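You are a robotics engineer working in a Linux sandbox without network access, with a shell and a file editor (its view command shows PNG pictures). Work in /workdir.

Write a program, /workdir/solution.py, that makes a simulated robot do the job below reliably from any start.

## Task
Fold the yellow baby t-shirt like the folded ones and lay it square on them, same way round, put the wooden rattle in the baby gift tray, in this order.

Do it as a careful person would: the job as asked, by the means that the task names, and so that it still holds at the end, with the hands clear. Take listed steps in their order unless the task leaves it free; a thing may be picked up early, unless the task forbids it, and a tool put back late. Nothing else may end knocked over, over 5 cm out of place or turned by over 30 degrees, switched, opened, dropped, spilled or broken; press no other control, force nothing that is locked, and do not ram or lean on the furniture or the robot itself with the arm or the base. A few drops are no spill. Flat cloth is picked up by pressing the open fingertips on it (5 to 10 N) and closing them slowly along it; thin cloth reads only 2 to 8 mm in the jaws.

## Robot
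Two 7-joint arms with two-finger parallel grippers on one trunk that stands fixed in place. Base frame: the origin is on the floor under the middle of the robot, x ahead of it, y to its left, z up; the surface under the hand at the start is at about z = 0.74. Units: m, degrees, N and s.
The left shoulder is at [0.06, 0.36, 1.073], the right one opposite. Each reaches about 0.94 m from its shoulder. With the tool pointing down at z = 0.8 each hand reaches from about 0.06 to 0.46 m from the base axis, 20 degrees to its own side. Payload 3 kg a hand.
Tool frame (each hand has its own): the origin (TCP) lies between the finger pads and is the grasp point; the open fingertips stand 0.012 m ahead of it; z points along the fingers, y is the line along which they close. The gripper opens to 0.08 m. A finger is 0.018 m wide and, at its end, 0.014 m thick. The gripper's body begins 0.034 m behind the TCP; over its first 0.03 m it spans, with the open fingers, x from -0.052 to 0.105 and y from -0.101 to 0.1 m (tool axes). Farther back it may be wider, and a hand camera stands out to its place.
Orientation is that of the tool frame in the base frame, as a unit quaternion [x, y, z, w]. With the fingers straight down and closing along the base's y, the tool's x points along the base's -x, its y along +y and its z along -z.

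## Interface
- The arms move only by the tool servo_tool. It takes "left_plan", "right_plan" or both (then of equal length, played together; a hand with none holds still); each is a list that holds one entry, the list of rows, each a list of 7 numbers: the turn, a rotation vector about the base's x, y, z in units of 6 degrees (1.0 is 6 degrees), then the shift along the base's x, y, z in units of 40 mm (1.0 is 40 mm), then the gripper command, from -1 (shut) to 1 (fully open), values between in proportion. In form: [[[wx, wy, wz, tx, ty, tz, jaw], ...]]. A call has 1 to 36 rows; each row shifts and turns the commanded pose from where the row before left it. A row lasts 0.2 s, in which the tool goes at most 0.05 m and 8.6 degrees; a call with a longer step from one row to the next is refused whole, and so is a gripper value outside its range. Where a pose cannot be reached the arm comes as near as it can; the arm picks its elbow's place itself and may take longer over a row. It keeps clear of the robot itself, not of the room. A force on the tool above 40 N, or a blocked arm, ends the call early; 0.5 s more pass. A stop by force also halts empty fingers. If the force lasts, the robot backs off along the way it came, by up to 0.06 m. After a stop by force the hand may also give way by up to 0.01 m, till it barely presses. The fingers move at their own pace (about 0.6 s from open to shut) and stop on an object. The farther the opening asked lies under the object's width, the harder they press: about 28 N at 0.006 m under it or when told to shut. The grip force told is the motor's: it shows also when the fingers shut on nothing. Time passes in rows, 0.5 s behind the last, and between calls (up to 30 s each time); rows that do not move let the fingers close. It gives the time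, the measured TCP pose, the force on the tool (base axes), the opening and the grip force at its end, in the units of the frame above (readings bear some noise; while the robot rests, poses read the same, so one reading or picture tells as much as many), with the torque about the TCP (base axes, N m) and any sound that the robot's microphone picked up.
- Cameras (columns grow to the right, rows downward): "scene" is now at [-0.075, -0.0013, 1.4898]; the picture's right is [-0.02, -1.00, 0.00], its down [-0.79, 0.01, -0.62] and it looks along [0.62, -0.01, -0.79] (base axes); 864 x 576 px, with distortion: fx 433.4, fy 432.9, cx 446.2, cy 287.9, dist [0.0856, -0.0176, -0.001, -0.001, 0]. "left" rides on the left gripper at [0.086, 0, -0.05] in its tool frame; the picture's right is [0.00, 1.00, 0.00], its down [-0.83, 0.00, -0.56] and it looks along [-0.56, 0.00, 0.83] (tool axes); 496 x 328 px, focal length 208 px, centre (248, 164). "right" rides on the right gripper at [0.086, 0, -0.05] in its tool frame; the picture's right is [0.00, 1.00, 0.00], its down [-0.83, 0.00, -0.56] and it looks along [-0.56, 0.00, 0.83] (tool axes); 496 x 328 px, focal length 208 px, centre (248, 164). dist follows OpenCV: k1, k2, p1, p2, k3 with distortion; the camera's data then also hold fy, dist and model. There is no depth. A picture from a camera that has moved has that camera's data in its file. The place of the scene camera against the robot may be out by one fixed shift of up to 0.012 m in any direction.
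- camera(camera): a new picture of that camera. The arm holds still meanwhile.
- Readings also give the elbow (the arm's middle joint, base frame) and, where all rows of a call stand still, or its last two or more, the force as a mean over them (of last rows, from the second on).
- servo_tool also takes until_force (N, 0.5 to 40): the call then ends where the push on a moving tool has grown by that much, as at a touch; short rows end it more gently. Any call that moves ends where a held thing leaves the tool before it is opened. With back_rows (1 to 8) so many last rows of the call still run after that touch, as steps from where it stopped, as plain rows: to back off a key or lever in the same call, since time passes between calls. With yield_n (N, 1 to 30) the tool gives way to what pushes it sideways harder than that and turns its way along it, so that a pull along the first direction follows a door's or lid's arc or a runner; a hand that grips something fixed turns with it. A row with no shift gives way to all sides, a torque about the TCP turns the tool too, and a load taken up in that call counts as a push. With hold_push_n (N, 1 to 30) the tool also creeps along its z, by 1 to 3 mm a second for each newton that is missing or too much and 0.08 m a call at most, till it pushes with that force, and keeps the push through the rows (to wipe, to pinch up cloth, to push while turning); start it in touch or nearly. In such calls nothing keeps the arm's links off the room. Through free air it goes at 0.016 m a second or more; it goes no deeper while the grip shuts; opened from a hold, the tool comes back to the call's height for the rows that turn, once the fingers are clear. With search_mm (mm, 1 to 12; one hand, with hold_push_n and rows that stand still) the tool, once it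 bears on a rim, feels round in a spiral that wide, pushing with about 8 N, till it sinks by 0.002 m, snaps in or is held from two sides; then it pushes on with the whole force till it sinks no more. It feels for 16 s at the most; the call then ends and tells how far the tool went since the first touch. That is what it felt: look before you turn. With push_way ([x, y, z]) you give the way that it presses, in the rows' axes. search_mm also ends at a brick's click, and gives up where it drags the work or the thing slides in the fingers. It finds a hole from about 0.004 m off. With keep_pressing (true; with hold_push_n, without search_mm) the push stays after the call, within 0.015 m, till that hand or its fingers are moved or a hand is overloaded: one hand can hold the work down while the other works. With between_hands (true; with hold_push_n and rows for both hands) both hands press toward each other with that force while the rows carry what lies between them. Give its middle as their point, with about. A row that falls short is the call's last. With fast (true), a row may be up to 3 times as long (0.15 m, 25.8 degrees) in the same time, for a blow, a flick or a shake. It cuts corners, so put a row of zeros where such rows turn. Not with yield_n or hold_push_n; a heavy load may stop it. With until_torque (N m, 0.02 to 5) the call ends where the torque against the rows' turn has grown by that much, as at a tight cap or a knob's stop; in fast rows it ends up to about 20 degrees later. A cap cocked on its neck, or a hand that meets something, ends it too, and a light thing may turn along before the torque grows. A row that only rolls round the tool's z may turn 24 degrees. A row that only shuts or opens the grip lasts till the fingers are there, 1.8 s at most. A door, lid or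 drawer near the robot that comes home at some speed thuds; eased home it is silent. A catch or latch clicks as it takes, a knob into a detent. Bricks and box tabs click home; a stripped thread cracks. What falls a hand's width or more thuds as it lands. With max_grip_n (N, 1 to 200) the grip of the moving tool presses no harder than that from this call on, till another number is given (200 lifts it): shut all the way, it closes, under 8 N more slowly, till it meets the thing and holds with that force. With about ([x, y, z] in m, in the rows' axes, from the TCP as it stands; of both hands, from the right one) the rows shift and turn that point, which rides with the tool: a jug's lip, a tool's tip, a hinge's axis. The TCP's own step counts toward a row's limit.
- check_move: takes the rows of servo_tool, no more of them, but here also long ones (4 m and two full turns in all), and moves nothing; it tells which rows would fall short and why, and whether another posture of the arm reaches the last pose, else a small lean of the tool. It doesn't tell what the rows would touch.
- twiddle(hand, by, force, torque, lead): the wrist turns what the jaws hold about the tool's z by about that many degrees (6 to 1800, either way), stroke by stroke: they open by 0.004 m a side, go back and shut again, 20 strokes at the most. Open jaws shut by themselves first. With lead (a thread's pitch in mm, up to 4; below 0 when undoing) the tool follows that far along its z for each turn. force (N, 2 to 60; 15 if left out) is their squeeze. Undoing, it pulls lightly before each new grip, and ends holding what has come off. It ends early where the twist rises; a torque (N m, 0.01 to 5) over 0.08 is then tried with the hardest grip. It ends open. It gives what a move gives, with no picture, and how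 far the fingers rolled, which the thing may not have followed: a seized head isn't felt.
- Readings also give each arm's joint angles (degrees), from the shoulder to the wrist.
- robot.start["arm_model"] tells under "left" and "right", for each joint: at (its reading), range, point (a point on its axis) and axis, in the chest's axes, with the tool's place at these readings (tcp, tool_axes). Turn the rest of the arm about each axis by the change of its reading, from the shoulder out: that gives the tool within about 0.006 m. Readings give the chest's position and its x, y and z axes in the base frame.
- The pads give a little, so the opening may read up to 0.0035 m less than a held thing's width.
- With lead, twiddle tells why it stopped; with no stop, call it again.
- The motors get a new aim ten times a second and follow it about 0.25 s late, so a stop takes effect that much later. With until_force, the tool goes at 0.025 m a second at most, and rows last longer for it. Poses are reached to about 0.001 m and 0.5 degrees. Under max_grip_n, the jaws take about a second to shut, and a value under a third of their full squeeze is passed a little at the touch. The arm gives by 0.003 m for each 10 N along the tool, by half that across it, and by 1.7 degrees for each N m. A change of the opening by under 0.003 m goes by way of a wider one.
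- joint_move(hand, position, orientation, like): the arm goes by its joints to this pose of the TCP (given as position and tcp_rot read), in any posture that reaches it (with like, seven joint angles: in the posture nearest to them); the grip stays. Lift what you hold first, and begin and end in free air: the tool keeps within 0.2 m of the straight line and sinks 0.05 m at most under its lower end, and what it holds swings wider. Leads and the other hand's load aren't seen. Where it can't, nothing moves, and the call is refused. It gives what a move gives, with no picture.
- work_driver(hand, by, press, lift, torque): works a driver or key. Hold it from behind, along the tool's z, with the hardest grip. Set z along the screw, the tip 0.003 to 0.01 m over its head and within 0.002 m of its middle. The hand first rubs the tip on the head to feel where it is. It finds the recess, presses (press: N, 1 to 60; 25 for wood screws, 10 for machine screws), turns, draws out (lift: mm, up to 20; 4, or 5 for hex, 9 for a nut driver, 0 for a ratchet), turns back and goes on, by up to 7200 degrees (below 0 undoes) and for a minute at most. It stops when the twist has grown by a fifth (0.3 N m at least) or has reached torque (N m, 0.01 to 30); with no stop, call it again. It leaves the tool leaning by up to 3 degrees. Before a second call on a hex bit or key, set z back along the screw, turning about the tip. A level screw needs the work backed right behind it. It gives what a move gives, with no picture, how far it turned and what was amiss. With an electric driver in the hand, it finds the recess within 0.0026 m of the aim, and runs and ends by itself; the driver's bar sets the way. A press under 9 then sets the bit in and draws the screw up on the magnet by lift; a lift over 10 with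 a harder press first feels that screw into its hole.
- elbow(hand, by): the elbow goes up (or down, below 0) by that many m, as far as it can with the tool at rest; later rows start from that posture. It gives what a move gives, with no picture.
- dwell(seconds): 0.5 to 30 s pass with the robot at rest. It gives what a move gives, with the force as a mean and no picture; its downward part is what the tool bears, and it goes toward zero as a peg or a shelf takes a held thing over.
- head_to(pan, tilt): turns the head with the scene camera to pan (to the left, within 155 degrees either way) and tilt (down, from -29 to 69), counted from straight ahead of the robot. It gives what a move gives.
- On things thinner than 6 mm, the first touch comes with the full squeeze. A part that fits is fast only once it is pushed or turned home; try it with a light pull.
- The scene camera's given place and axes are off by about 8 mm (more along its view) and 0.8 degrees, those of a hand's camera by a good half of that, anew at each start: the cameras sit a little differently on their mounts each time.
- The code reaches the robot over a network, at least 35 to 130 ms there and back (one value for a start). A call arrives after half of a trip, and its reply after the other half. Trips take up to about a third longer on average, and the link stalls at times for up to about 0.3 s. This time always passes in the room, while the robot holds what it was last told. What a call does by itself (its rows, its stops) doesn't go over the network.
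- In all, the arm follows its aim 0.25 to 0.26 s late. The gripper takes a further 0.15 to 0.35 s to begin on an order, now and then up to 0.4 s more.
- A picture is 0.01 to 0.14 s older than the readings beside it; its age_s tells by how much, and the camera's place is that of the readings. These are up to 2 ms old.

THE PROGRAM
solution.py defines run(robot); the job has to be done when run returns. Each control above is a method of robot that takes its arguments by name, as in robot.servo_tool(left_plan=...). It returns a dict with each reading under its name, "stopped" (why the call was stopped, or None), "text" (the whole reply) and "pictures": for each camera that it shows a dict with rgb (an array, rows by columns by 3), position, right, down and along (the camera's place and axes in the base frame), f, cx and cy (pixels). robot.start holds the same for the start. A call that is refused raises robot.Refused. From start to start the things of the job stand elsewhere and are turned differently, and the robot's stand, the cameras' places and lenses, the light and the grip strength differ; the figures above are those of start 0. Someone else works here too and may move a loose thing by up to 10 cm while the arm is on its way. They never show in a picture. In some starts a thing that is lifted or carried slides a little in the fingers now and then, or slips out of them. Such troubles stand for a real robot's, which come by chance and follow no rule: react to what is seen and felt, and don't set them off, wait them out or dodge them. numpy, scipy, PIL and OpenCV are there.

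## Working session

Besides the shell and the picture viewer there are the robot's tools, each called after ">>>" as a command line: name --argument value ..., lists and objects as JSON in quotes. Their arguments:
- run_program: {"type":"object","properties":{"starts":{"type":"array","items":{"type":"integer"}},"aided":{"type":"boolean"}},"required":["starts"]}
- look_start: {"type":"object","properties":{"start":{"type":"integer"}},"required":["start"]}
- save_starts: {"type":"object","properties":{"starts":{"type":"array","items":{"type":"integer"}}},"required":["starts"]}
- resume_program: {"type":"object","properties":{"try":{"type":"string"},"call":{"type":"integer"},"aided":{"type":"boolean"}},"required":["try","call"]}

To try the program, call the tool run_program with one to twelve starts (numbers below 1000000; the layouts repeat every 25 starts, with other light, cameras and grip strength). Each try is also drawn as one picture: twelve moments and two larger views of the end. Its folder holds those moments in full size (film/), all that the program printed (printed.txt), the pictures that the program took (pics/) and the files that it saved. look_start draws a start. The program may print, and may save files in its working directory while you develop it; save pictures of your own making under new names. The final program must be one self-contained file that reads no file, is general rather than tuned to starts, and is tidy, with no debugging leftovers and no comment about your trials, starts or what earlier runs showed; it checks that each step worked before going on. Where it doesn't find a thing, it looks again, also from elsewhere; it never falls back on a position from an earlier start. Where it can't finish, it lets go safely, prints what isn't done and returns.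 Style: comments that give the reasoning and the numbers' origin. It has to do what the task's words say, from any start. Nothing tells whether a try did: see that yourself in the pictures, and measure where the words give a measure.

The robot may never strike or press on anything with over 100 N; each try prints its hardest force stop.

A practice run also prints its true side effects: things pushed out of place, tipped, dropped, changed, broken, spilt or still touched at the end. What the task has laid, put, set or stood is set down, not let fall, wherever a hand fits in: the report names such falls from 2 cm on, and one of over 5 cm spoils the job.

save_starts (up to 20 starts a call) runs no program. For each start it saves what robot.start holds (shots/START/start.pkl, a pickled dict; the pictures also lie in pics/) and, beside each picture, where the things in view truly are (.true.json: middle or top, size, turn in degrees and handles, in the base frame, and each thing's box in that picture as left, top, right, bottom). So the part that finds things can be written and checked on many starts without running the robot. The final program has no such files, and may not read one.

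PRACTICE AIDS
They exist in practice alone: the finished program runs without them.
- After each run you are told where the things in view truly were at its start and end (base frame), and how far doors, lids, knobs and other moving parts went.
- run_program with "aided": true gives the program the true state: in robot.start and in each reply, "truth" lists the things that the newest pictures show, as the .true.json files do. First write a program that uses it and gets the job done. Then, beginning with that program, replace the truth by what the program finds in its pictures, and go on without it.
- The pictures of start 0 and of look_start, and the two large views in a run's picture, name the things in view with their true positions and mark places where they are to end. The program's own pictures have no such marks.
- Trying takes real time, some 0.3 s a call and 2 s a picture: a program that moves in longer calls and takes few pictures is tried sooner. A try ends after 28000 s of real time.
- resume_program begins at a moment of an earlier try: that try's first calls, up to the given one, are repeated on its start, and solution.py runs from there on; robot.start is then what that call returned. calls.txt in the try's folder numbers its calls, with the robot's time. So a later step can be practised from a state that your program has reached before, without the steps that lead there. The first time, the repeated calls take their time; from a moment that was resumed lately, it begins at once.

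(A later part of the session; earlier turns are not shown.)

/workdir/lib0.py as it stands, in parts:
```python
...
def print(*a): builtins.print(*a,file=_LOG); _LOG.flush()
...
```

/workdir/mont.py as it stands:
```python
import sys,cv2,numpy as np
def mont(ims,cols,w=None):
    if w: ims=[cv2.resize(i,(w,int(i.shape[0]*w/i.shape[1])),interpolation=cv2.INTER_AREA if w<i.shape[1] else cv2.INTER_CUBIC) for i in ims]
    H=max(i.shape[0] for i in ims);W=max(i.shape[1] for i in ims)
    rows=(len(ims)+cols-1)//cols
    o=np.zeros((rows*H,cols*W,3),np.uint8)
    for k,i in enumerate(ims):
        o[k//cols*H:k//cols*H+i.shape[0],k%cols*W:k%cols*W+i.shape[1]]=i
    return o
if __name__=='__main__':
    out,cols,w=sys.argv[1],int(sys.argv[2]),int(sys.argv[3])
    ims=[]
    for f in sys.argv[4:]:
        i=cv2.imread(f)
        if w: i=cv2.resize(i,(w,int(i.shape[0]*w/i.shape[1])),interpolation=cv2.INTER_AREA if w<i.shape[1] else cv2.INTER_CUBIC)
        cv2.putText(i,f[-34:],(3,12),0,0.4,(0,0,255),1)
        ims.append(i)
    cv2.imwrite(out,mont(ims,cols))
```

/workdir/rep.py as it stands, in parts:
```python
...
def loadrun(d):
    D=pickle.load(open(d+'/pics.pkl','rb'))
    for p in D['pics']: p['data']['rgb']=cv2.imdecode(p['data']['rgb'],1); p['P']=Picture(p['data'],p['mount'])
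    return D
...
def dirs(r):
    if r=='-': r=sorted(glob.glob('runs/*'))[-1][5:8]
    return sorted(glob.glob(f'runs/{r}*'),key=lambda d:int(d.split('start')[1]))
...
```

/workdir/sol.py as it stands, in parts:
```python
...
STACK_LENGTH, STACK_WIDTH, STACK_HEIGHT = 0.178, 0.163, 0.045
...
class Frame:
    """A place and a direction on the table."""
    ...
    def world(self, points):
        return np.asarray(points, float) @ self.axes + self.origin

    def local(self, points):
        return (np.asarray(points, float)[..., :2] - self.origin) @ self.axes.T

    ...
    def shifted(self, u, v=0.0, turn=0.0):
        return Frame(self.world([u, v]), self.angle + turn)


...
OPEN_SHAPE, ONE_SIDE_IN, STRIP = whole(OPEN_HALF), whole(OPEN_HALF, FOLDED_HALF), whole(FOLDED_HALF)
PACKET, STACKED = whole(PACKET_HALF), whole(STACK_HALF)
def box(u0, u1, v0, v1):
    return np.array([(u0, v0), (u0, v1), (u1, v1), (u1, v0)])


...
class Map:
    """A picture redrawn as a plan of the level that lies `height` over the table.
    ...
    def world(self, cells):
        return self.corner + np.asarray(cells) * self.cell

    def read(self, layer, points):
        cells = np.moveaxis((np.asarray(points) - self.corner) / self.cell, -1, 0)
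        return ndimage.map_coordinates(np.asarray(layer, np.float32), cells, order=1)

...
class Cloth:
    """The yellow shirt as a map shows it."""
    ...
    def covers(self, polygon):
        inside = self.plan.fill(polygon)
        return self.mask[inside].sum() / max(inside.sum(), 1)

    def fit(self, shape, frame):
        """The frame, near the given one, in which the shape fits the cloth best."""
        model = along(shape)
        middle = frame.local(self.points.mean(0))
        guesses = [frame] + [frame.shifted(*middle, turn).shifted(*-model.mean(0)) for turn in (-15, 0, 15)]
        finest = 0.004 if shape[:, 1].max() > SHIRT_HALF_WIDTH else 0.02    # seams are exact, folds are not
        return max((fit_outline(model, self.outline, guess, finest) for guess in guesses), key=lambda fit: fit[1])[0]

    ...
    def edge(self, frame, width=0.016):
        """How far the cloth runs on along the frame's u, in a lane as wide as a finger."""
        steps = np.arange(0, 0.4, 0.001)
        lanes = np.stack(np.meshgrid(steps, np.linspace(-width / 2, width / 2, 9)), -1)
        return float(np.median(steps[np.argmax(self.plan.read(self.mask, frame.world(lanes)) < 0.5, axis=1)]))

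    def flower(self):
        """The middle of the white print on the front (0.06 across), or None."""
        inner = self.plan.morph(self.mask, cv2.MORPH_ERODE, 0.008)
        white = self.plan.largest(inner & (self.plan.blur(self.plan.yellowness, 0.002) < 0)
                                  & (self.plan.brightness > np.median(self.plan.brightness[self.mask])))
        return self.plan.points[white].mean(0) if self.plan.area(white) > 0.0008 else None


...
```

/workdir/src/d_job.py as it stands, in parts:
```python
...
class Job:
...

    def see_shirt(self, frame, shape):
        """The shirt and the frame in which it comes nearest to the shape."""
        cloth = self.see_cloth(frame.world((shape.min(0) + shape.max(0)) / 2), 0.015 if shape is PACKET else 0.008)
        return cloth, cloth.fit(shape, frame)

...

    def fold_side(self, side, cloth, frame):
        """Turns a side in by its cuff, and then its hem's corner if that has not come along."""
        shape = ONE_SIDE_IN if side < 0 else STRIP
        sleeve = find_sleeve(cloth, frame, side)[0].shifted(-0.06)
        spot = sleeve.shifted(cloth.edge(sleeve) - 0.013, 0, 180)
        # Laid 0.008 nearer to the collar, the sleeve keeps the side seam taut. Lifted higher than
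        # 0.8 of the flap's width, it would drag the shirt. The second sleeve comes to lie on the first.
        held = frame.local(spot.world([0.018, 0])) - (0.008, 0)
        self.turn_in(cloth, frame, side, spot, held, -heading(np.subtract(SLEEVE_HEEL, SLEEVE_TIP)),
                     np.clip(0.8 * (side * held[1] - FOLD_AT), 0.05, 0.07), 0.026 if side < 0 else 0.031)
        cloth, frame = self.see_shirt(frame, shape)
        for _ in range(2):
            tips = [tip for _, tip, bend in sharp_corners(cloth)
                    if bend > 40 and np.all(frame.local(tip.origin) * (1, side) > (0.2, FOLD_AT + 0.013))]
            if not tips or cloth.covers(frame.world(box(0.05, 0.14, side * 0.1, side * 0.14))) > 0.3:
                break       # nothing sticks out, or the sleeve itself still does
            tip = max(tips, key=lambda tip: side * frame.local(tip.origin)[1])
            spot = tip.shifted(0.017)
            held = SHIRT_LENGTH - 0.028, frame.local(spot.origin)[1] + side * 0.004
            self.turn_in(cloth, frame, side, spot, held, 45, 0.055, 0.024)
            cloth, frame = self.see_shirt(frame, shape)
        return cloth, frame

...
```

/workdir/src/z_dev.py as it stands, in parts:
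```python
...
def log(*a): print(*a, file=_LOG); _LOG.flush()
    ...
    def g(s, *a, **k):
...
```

View /workdir/v/c.jpg

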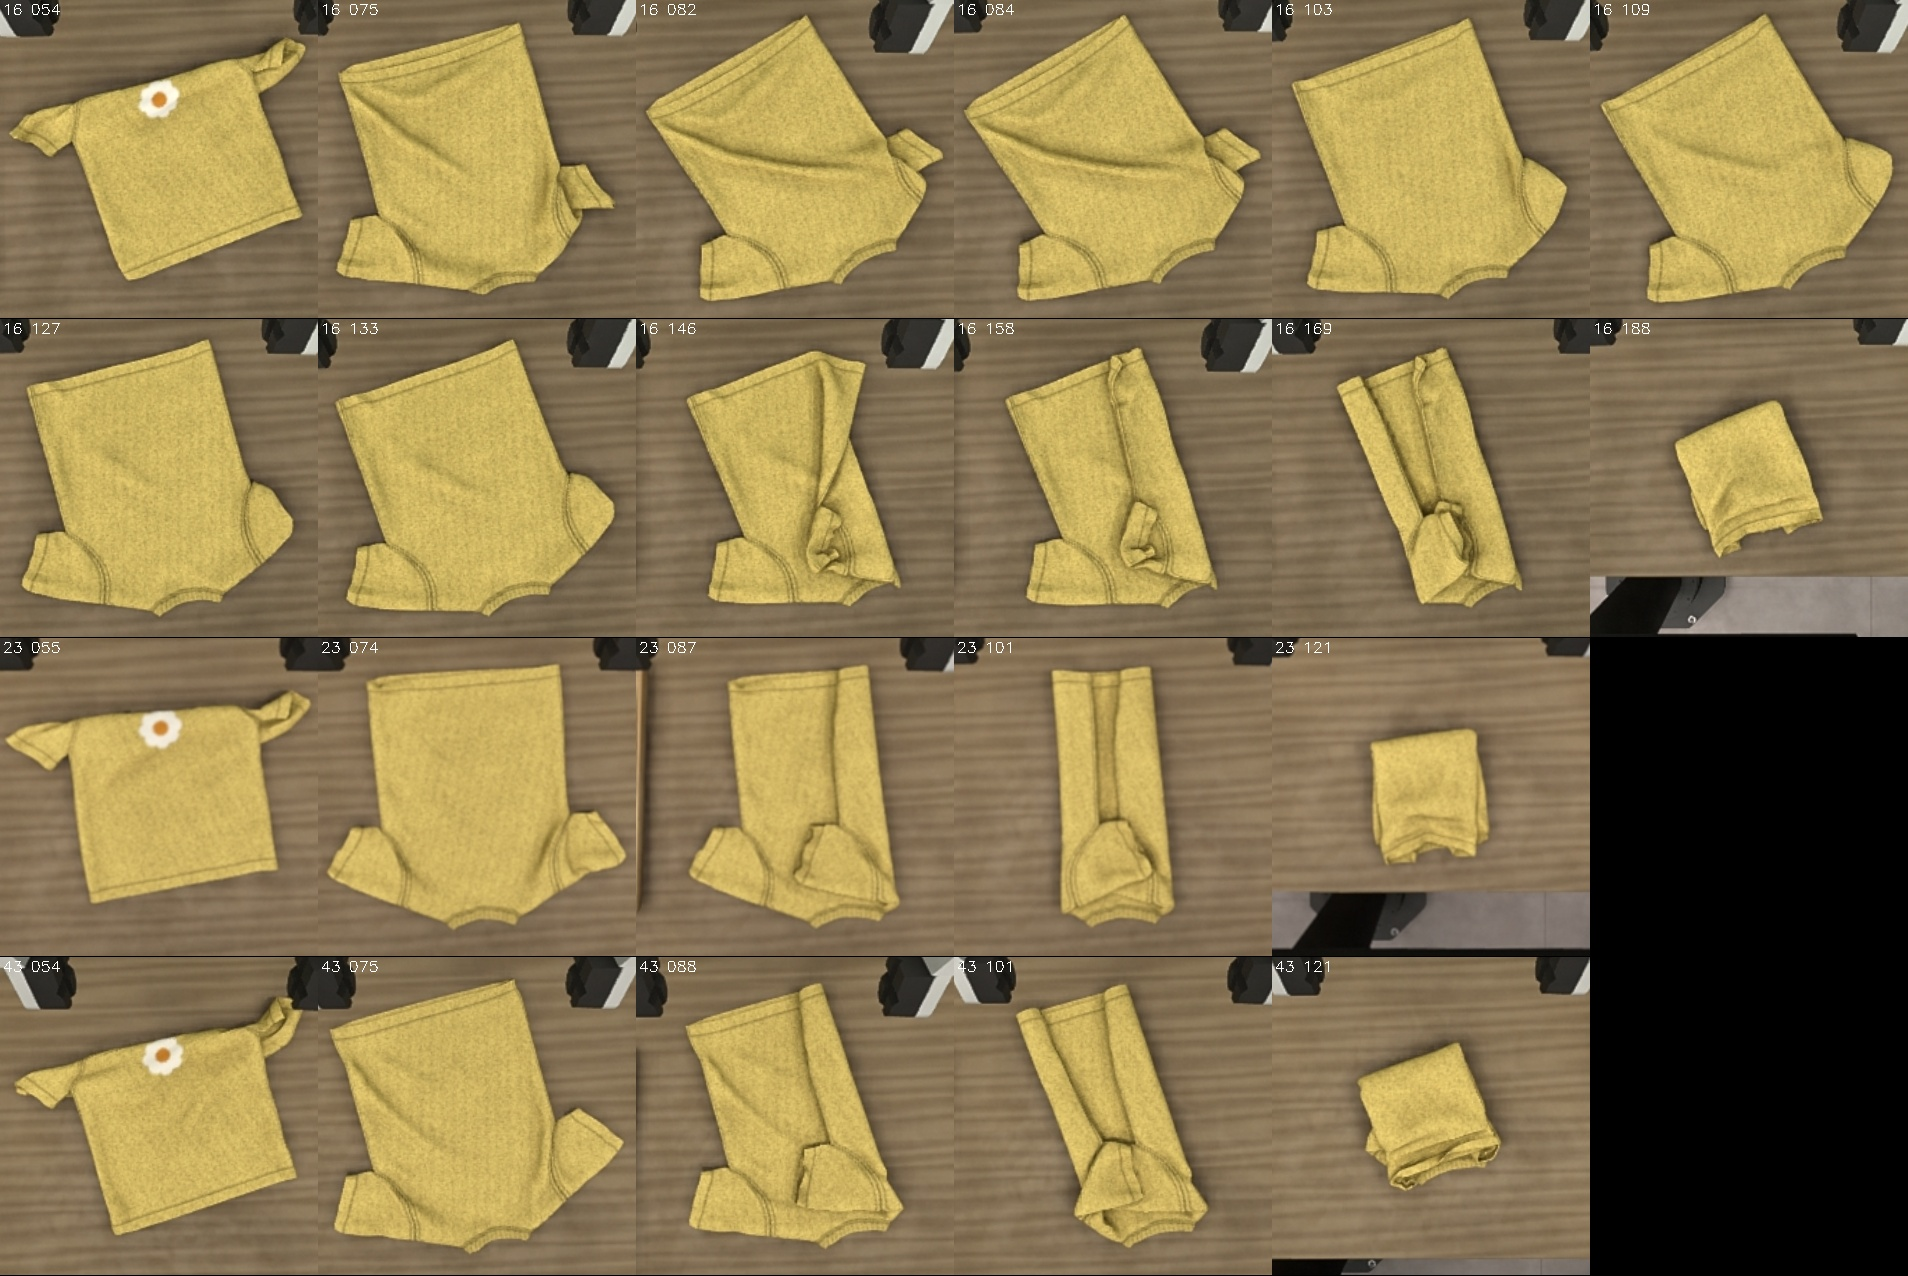

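```bash
cd /workdir && cat > t31.py <<'EOF'
import re,glob,sys,numpy as np
rows=[]
for r in sys.argv[1:]:
  for f in glob.glob('runs/%s_*/log.txt'%r):
    L=open(f).read().split('\n'); i=[k for k,l in enumerate(L) if l.startswith('>') and ' carry ' in l]
    if not i: continue
    i=i[0]; rest=L[i:]
    p=[l for l in rest if 'pinched' in l]; t=[l for l in rest if l.startswith('  true')]; b=[l for l in L[:i] if l.startswith('  true')]
    if not p or not t or not b or any('TROUBLE' in l for l in rest[:rest.index(t[0])]): continue
    w=[float(x)*1000 for x in re.findall(r"\('\w', [\d.]+, ([\d.]+)",p[0])]
    P=lambda l:np.array(re.findall(r'\((-?\d+),(-?\d+),(-?\d+)\)',l),float)
    a,b=P(t[0]),P(b[-1])
    sh=a[4,1]-a[:2,1].mean(); sh0=-(b[4,1]-b[:2,1].mean())
    rows.append((min(w),'%-13s bite %.1f %.1f  neck (%3d,%3d) hem u %3d %3d v %3d %3d shear %3d (before %3d) hemwidth %d (%d)'%(f[5:-8],*w,*a[4,:2],*a[:2,0],*a[:2,1],sh,sh0,abs(a[0,1]-a[1,1]),abs(b[0,1]-b[1,1]))))
for _,l in sorted(rows): print(l)
EOF
python3 t31.py 047 048 049 052 054
```

```text
049_start36   bite 2.2 5.0  neck ( 85,  3) hem u  58  86 v  41 -78 shear  21 (before   0) hemwidth 119 (65)
049_start30   bite 4.3 6.3  neck ( 86,-19) hem u  72  45 v  97 -64 shear -35 (before -12) hemwidth 161 (93)
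047_start29   bite 6.8 4.5  neck ( 69,  6) hem u  67  68 v  48 -38 shear   1 (before   5) hemwidth 86 (48)
052_start305  bite 5.0 6.4  neck ( 78, -4) hem u  68  47 v  49 -42 shear  -7 (before  12) hemwidth 91 (52)
054_start23   bite 5.0 7.7  neck ( 91,-31) hem u  79  72 v  78 -33 shear -53 (before   3) hemwidth 111 (64)
054_start303  bite 5.0 6.2  neck ( 91, -9) hem u  64  60 v  51 -54 shear  -7 (before  16) hemwidth 105 (79)
054_start26   bite 5.1 6.9  neck ( 82,-19) hem u  84  64 v  27 -63 shear  -1 (before  21) hemwidth 90 (58)
048_start309  bite 7.8 5.3  neck ( 77, 10) hem u  51  51 v  60 -63 shear  11 (before   1) hemwidth 123 (105)
047_start30   bite 5.5 8.2  neck ( 83, -5) hem u  58  49 v  46 -51 shear  -2 (before   5) hemwidth 97 (93)
048_start304  bite 7.2 5.6  neck ( 73,  4) hem u  70  49 v  37 -21 shear  -4 (before   3) hemwidth 58 (66)
049_start27   bite 5.6 6.5  neck ( 86, -9) hem u  70  58 v  38 -35 shear -10 (before  12) hemwidth 73 (88)
047_start35   bite 7.4 5.7  neck ( 75, -5) hem u  57  55 v  53 -16 shear -23 (before  18) hemwidth 69 (54)
048_start305  bite 8.6 5.7  neck ( 73, 20) hem u  58  68 v  60 -78 shear  29 (before   4) hemwidth 138 (89)
049_start26   bite 5.8 7.5  neck ( 78,-16) hem u  82  74 v  54 -52 shear -17 (before  17) hemwidth 106 (81)
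047_start32   bite 8.0 6.0  neck ( 84,  2) hem u  70  54 v  30 -32 shear   3 (before   5) hemwidth 62 (13)
048_start301  bite 7.7 6.0  neck ( 93,  0) hem u  62  40 v  65 -25 shear -20 (before   9) hemwidth 90 (74)
049_start35   bite 6.0 6.7  neck ( 89,-24) hem u  71  64 v  58 -65 shear -20 (before  18) hemwidth 123 (94)
049_start38   bite 6.0 9.7  neck ( 86,  1) hem u  64  66 v  39 -65 shear  14 (before   2) hemwidth 104 (73)
048_start27   bite 6.2 7.2  neck ( 82,-20) hem u  66  51 v  36 -51 shear -12 (before   7) hemwidth 87 (81)
048_start303  bite 7.5 6.2  neck ( 83,-15) hem u  78  65 v  52 -88 shear   3 (before   3) hemwidth 140 (112)
049_start25   bite 6.2 6.3  neck ( 88, -5) hem u  61  68 v  67 -40 shear -18 (before  22) hemwidth 107 (78)
048_start312  bite 6.3 9.0  neck ( 84,-15) hem u  67  63 v  25 -36 shear  -9 (before  11) hemwidth 61 (55)
048_start314  bite 6.3 6.7  neck ( 82,-17) hem u  83  70 v  31 -75 shear   5 (before  11) hemwidth 106 (91)
052_start455  bite 6.3 7.8  neck ( 80,-10) hem u  73  63 v  36 -38 shear  -9 (before  -3) hemwidth 74 (69)
054_start43   bite 7.1 6.3  neck ( 94,-15) hem u  57  63 v  81 -37 shear -37 (before   3) hemwidth 118 (94)
047_start25   bite 6.4 8.3  neck ( 77,-11) hem u  77  40 v  49 -61 shear  -5 (before   9) hemwidth 110 (79)
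047_start33   bite 6.5 6.4  neck ( 74,-24) hem u  70  46 v  46 -47 shear -23 (before  -5) hemwidth 93 (83)
048_start310  bite 6.4 8.7  neck ( 76,-20) hem u  54  61 v  48 -49 shear -19 (before  19) hemwidth 97 (55)
049_start39   bite 7.1 6.4  neck ( 85,-11) hem u  77  70 v  41 -33 shear -15 (before  10) hemwidth 74 (50)
052_start480  bite 6.5 6.4  neck ( 85, -9) hem u  83  68 v  37 -53 shear  -1 (before  -1) hemwidth 90 (67)
054_start44   bite 8.2 6.4  neck ( 78, -5) hem u  79  67 v  50 -65 shear   2 (before  10) hemwidth 115 (75)
052_start430  bite 6.5 6.6  neck ( 80, -9) hem u  52  53 v  50 -36 shear -16 (before  28) hemwidth 86 (75)
052_start405  bite 7.5 6.7  neck ( 86,  9) hem u  59  46 v  44 -49 shear  11 (before   6) hemwidth 93 (75)
054_start46   bite 7.0 6.8  neck ( 92,-15) hem u  47  52 v  47 -54 shear -11 (before   9) hemwidth 101 (90)
054_start41   bite 7.2 6.9  neck ( 82,-13) hem u  72  77 v  53 -42 shear -18 (before   4) hemwidth 95 (74)
054_start48   bite 8.0 6.9  neck ( 86,  4) hem u  61  61 v  37 -34 shear   2 (before  22) hemwidth 71 (51)
047_start31   bite 7.0 7.8  neck ( 82,  3) hem u  60  58 v  24 -50 shear  16 (before   1) hemwidth 74 (58)
048_start25   bite 7.0 7.0  neck ( 80, -5) hem u  65  65 v  38 -35 shear  -6 (before  10) hemwidth 73 (88)
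049_start29   bite 7.2 7.1  neck ( 83,-14) hem u  65  68 v  23 -28 shear -11 (before  22) hemwidth 51 (61)
054_start47   bite 7.1 7.8  neck ( 77,  4) hem u  69  66 v  27 -33 shear   7 (before   0) hemwidth 60 (55)
052_start30   bite 9.1 7.3  neck ( 77,  8) hem u  52  76 v  47 -29 shear  -1 (before  16) hemwidth 76 (67)
048_start308  bite 7.8 7.4  neck ( 75,  0) hem u  61  58 v  36 -22 shear  -7 (before  20) hemwidth 58 (49)
054_start16   bite 7.4 8.0  neck ( 85,-44) hem u  61  78 v  49 -47 shear -45 (before  39) hemwidth 96 (73)
049_start32   bite 9.1 7.5  neck ( 89, 17) hem u  63  43 v  68 -60 shear  13 (before  -9) hemwidth 128 (97)
049_start37   bite 7.5 7.9  neck ( 61,  7) hem u  78  46 v  15 -58 shear  28 (before  -7) hemwidth 73 (34)
047_start27   bite 7.8 8.2  neck ( 64,-12) hem u  80  68 v  45 -14 shear -27 (before   4) hemwidth 59 (26)
048_start306  bite 8.5 7.8  neck ( 71,  5) hem u  68  63 v  48 -19 shear  -9 (before  13) hemwidth 67 (32)
```

```bash
cd /workdir && cat > t32.py <<'EOF'
# where the neck gets off the middle
from rep import *
from multiprocessing import Pool
def one(d):
    try: D=loadrun(d); f=Frame(*D['job']['bench']); st=Frame(*D['job']['stack'])
    except Exception: return None
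    o={}
    for p in D['pics']:
      try:
        t=[t for t in p['truth'] or [] if 'neck' in t]
        if not t: continue
        n=np.array(t[0]['neck'])
        def edges(c,f,u): g=f.shifted(u); return [c.edge(g.shifted(0,0,a))*1000 for a in (90,-90)]
        if p['cam']=='right' and p['tag'].endswith('see_shirt'):
            c=Cloth(Map(p['P'],0.015 if 'fold_up' in p['tag'] else 0.008,f.world([.17,0]),0.3))
            if 'fold_up' in p['tag']:
                f=c.fit(PACKET,f); v=f.local(n)[1]*1000; e=edges(c,f,0.14); o['P']=[v,v-(e[0]-e[1])/2]
            elif 'fold_side' in p['tag']:
                side=-1 if c.covers(f.world(box(.05,.14,.1,.14)))>.5 else 1
                f=c.fit(ONE_SIDE_IN if side<0 else STRIP,f); v=f.local(n)[1]*1000; e=edges(c,f,0.04); m=edges(c,f,0.17)
                if side<0: o['R']=[v,e[1],m[1]]
                else: o['L']=[v,e[0]-v,e[1]+v,sum(m)]
            else: f=c.fit(OPEN_SHAPE,Frame(*D['job']['bench'])); o={'O':[f.local(n)[1]*1000]}
        if p['cam']=='left' and p['tag']=='carry' and 'S' not in o:
            c=Cloth(Map(p['P'],STACK_HEIGHT+0.013,st.origin,0.3)); g=c.fit(STACKED,st)
            o['S']=[st.local(n)[1]*1000,g.local(n)[1]*1000,g.local(c.flower())[1]*1000]
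      except Exception: pass
    return (d[5:],sum((o[k] for k in 'ORLPS'),[])) if len(o)==5 else None
with Pool(4) as P: R=[r for r in P.map(one,[d for r in sys.argv[1:] for d in dirs(r)]) if r]
print('              open|R neck edge mid|L neck left right width|P neck vs fold|S neck fit flower')
for d,r in R: print('%-13s'%d,' '.join('%4.0f'%x for x in r))
A=np.array([r for _,r in R]); print('%-13s'%'mean',' '.join('%4.0f'%x for x in A.mean(0))); print('%-13s'%'sd',' '.join('%4.0f'%x for x in A.std(0)))
EOF
python3 t32.py 048 052 054
```

```text
              open|R neck edge mid|L neck left right width|P neck vs fold|S neck fit flower
048_start25     -5   -4   83   72   -1   78   81  147   -5   -5   -5   -5    2
048_start27     -7  -10   74   71   -5   78   66  135   -5   -5  -20   -3   -3
048_start301   -15   -3   73   72   -8   88   70  151   -4   -4    0   -8    1
048_start303    -8   -8   81   71   -4   81   77  150  -10   -9  -15   -2    1
048_start304    -7   -5   79   75    0   73   75  143   -3   -2    4   -3   -0
048_start305   -13  -10   88   77   -3   85   79  152   -7   -8   20    7    9
048_start306    -3   -6   79   74   -4   81   71  139   -4   -3    5   -0   -1
048_start308    -2    2   76   73    3   77   78  142   -0   -0    0   -0   -2
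048_start309    -7   -7   76   73   -2   77   70  148   -5   -6   10   -2    1
048_start310    -7  -12   72   72  -11   86   61  140  -10   -8  -20  -12   -7
048_start312    -7   -9   74   72   -9   88   63  143  -11  -11  -15  -12   -5
048_start314    -4   -4   82   75   -4   86   79  148   -4   -5  -17   -4    2
052_start30    -11  -10   77   73  -14  100   65  152   -8   -8    8   -9   -1
052_start305    -7   -7   72   80   -6   83   65  152  -11  -10   -4   -6   -0
052_start405    -8  -13   74   72  -12   89   61  143   -5   -5    9  -10   -1
052_start430    -7   -9   75   73   -7   84   67  146  -15  -16   -9   -9   -0
052_start455    -9  -13   74   72  -11   89   62  143  -11  -10  -10  -16   -5
052_start480    -1   -7   78   73    1   75   75  136   -2   -2   -9   -3    4
054_start16    -15  -13   49   62  -33  109   35  147  -35  -36  -44  -45  -22
054_start23     -7   -8   74   71   -7   86   67  142   -8   -8  -31  -16  -11
054_start26     -9  -10   74   73   -5   77   66  147   -8   -8  -19   -3   -2
054_start41    -11   -8   77   72   -7   87   69  146  -12  -13  -13  -13   -4
054_start43     -4   -8   78   72   -5   80   70  152   -7   -7  -15   -5   -3
054_start44     -6   -4   81   74   -7   91   76  151   -5   -3   -5   -5   -0
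054_start46     -6   -6   77   72   -6   91   72  150  -10  -12  -15  -14   -3
054_start47     -7   -5   77   73   -0   75   73  143   -1   -1    4    2    1
054_start48     -8   -7   74   71   -6   84   67  139   -6   -6    4   -6   -2
054_start303    -2   -9   79   71   -7   85   68  144   -6   -5   -9   -8   -2
mean            -7   -8   76   73   -6   84   69  145   -8   -8   -7   -7   -2
sd               3    3    6    3    7    8    9    5    6    6   13    9    5
```

```bash
cd /workdir && ls && wc -l src/*.py && cat mk.sh && ls runs | tail -30
```

```text
_res.py
both.sh
cl.py
ed.py
exp.py
fk.py
fk2.py
ids.py
ik.py
last.sh
lg.sh
lib0.py
lint.py
m2.py
m3.py
m4.py
m5.py
m6.py
m7.py
m8.py
mk.sh
mock.py
mock_lib.py
mont.py
old
p.py
pics
raw.py
rep.py
res.py
runs
see.py
shots
sim.py
sim2.py
sim3.py
sim4.py
sm.py
sol.py
sol_pre.py
solution.py
src
start0
t10.py
t11.py
t12.py
t13.py
t14.py
t15.py
t16.py
t17.py
t18.py
t19.py
t20.py
t21.py
t22.py
t23.py
t24.py
t25.py
t26.py
t27.py
t28.py
t29.py
t30.py
t31.py
t32.py
t6.py
t9.py
top.py
v
viz.py
x.py
x_fault.py
x_stale.py
  163 src/a_head.py
  384 src/b_see.py
  142 src/c_move.py
  554 src/d_job.py
   65 src/z_dev.py
 1308 total
cd /workdir; cat src/a_head.py src/b_see.py src/c_move.py src/d_job.py > sol.py; cat sol.py "$@" > solution.py; python3 -c "import ast;ast.parse(open('solution.py').read())"
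050_start411
050_start412
050_start414
051_start405
052_start30
052_start305
052_start405
052_start430
052_start455
052_start480
053_start15
053_start16
053_start17
053_start18
053_start19
053_start20
053_start21
053_start22
053_start23
053_start24
054_start16
054_start23
054_start26
054_start303
054_start41
054_start43
054_start44
054_start46
054_start47
054_start48
```

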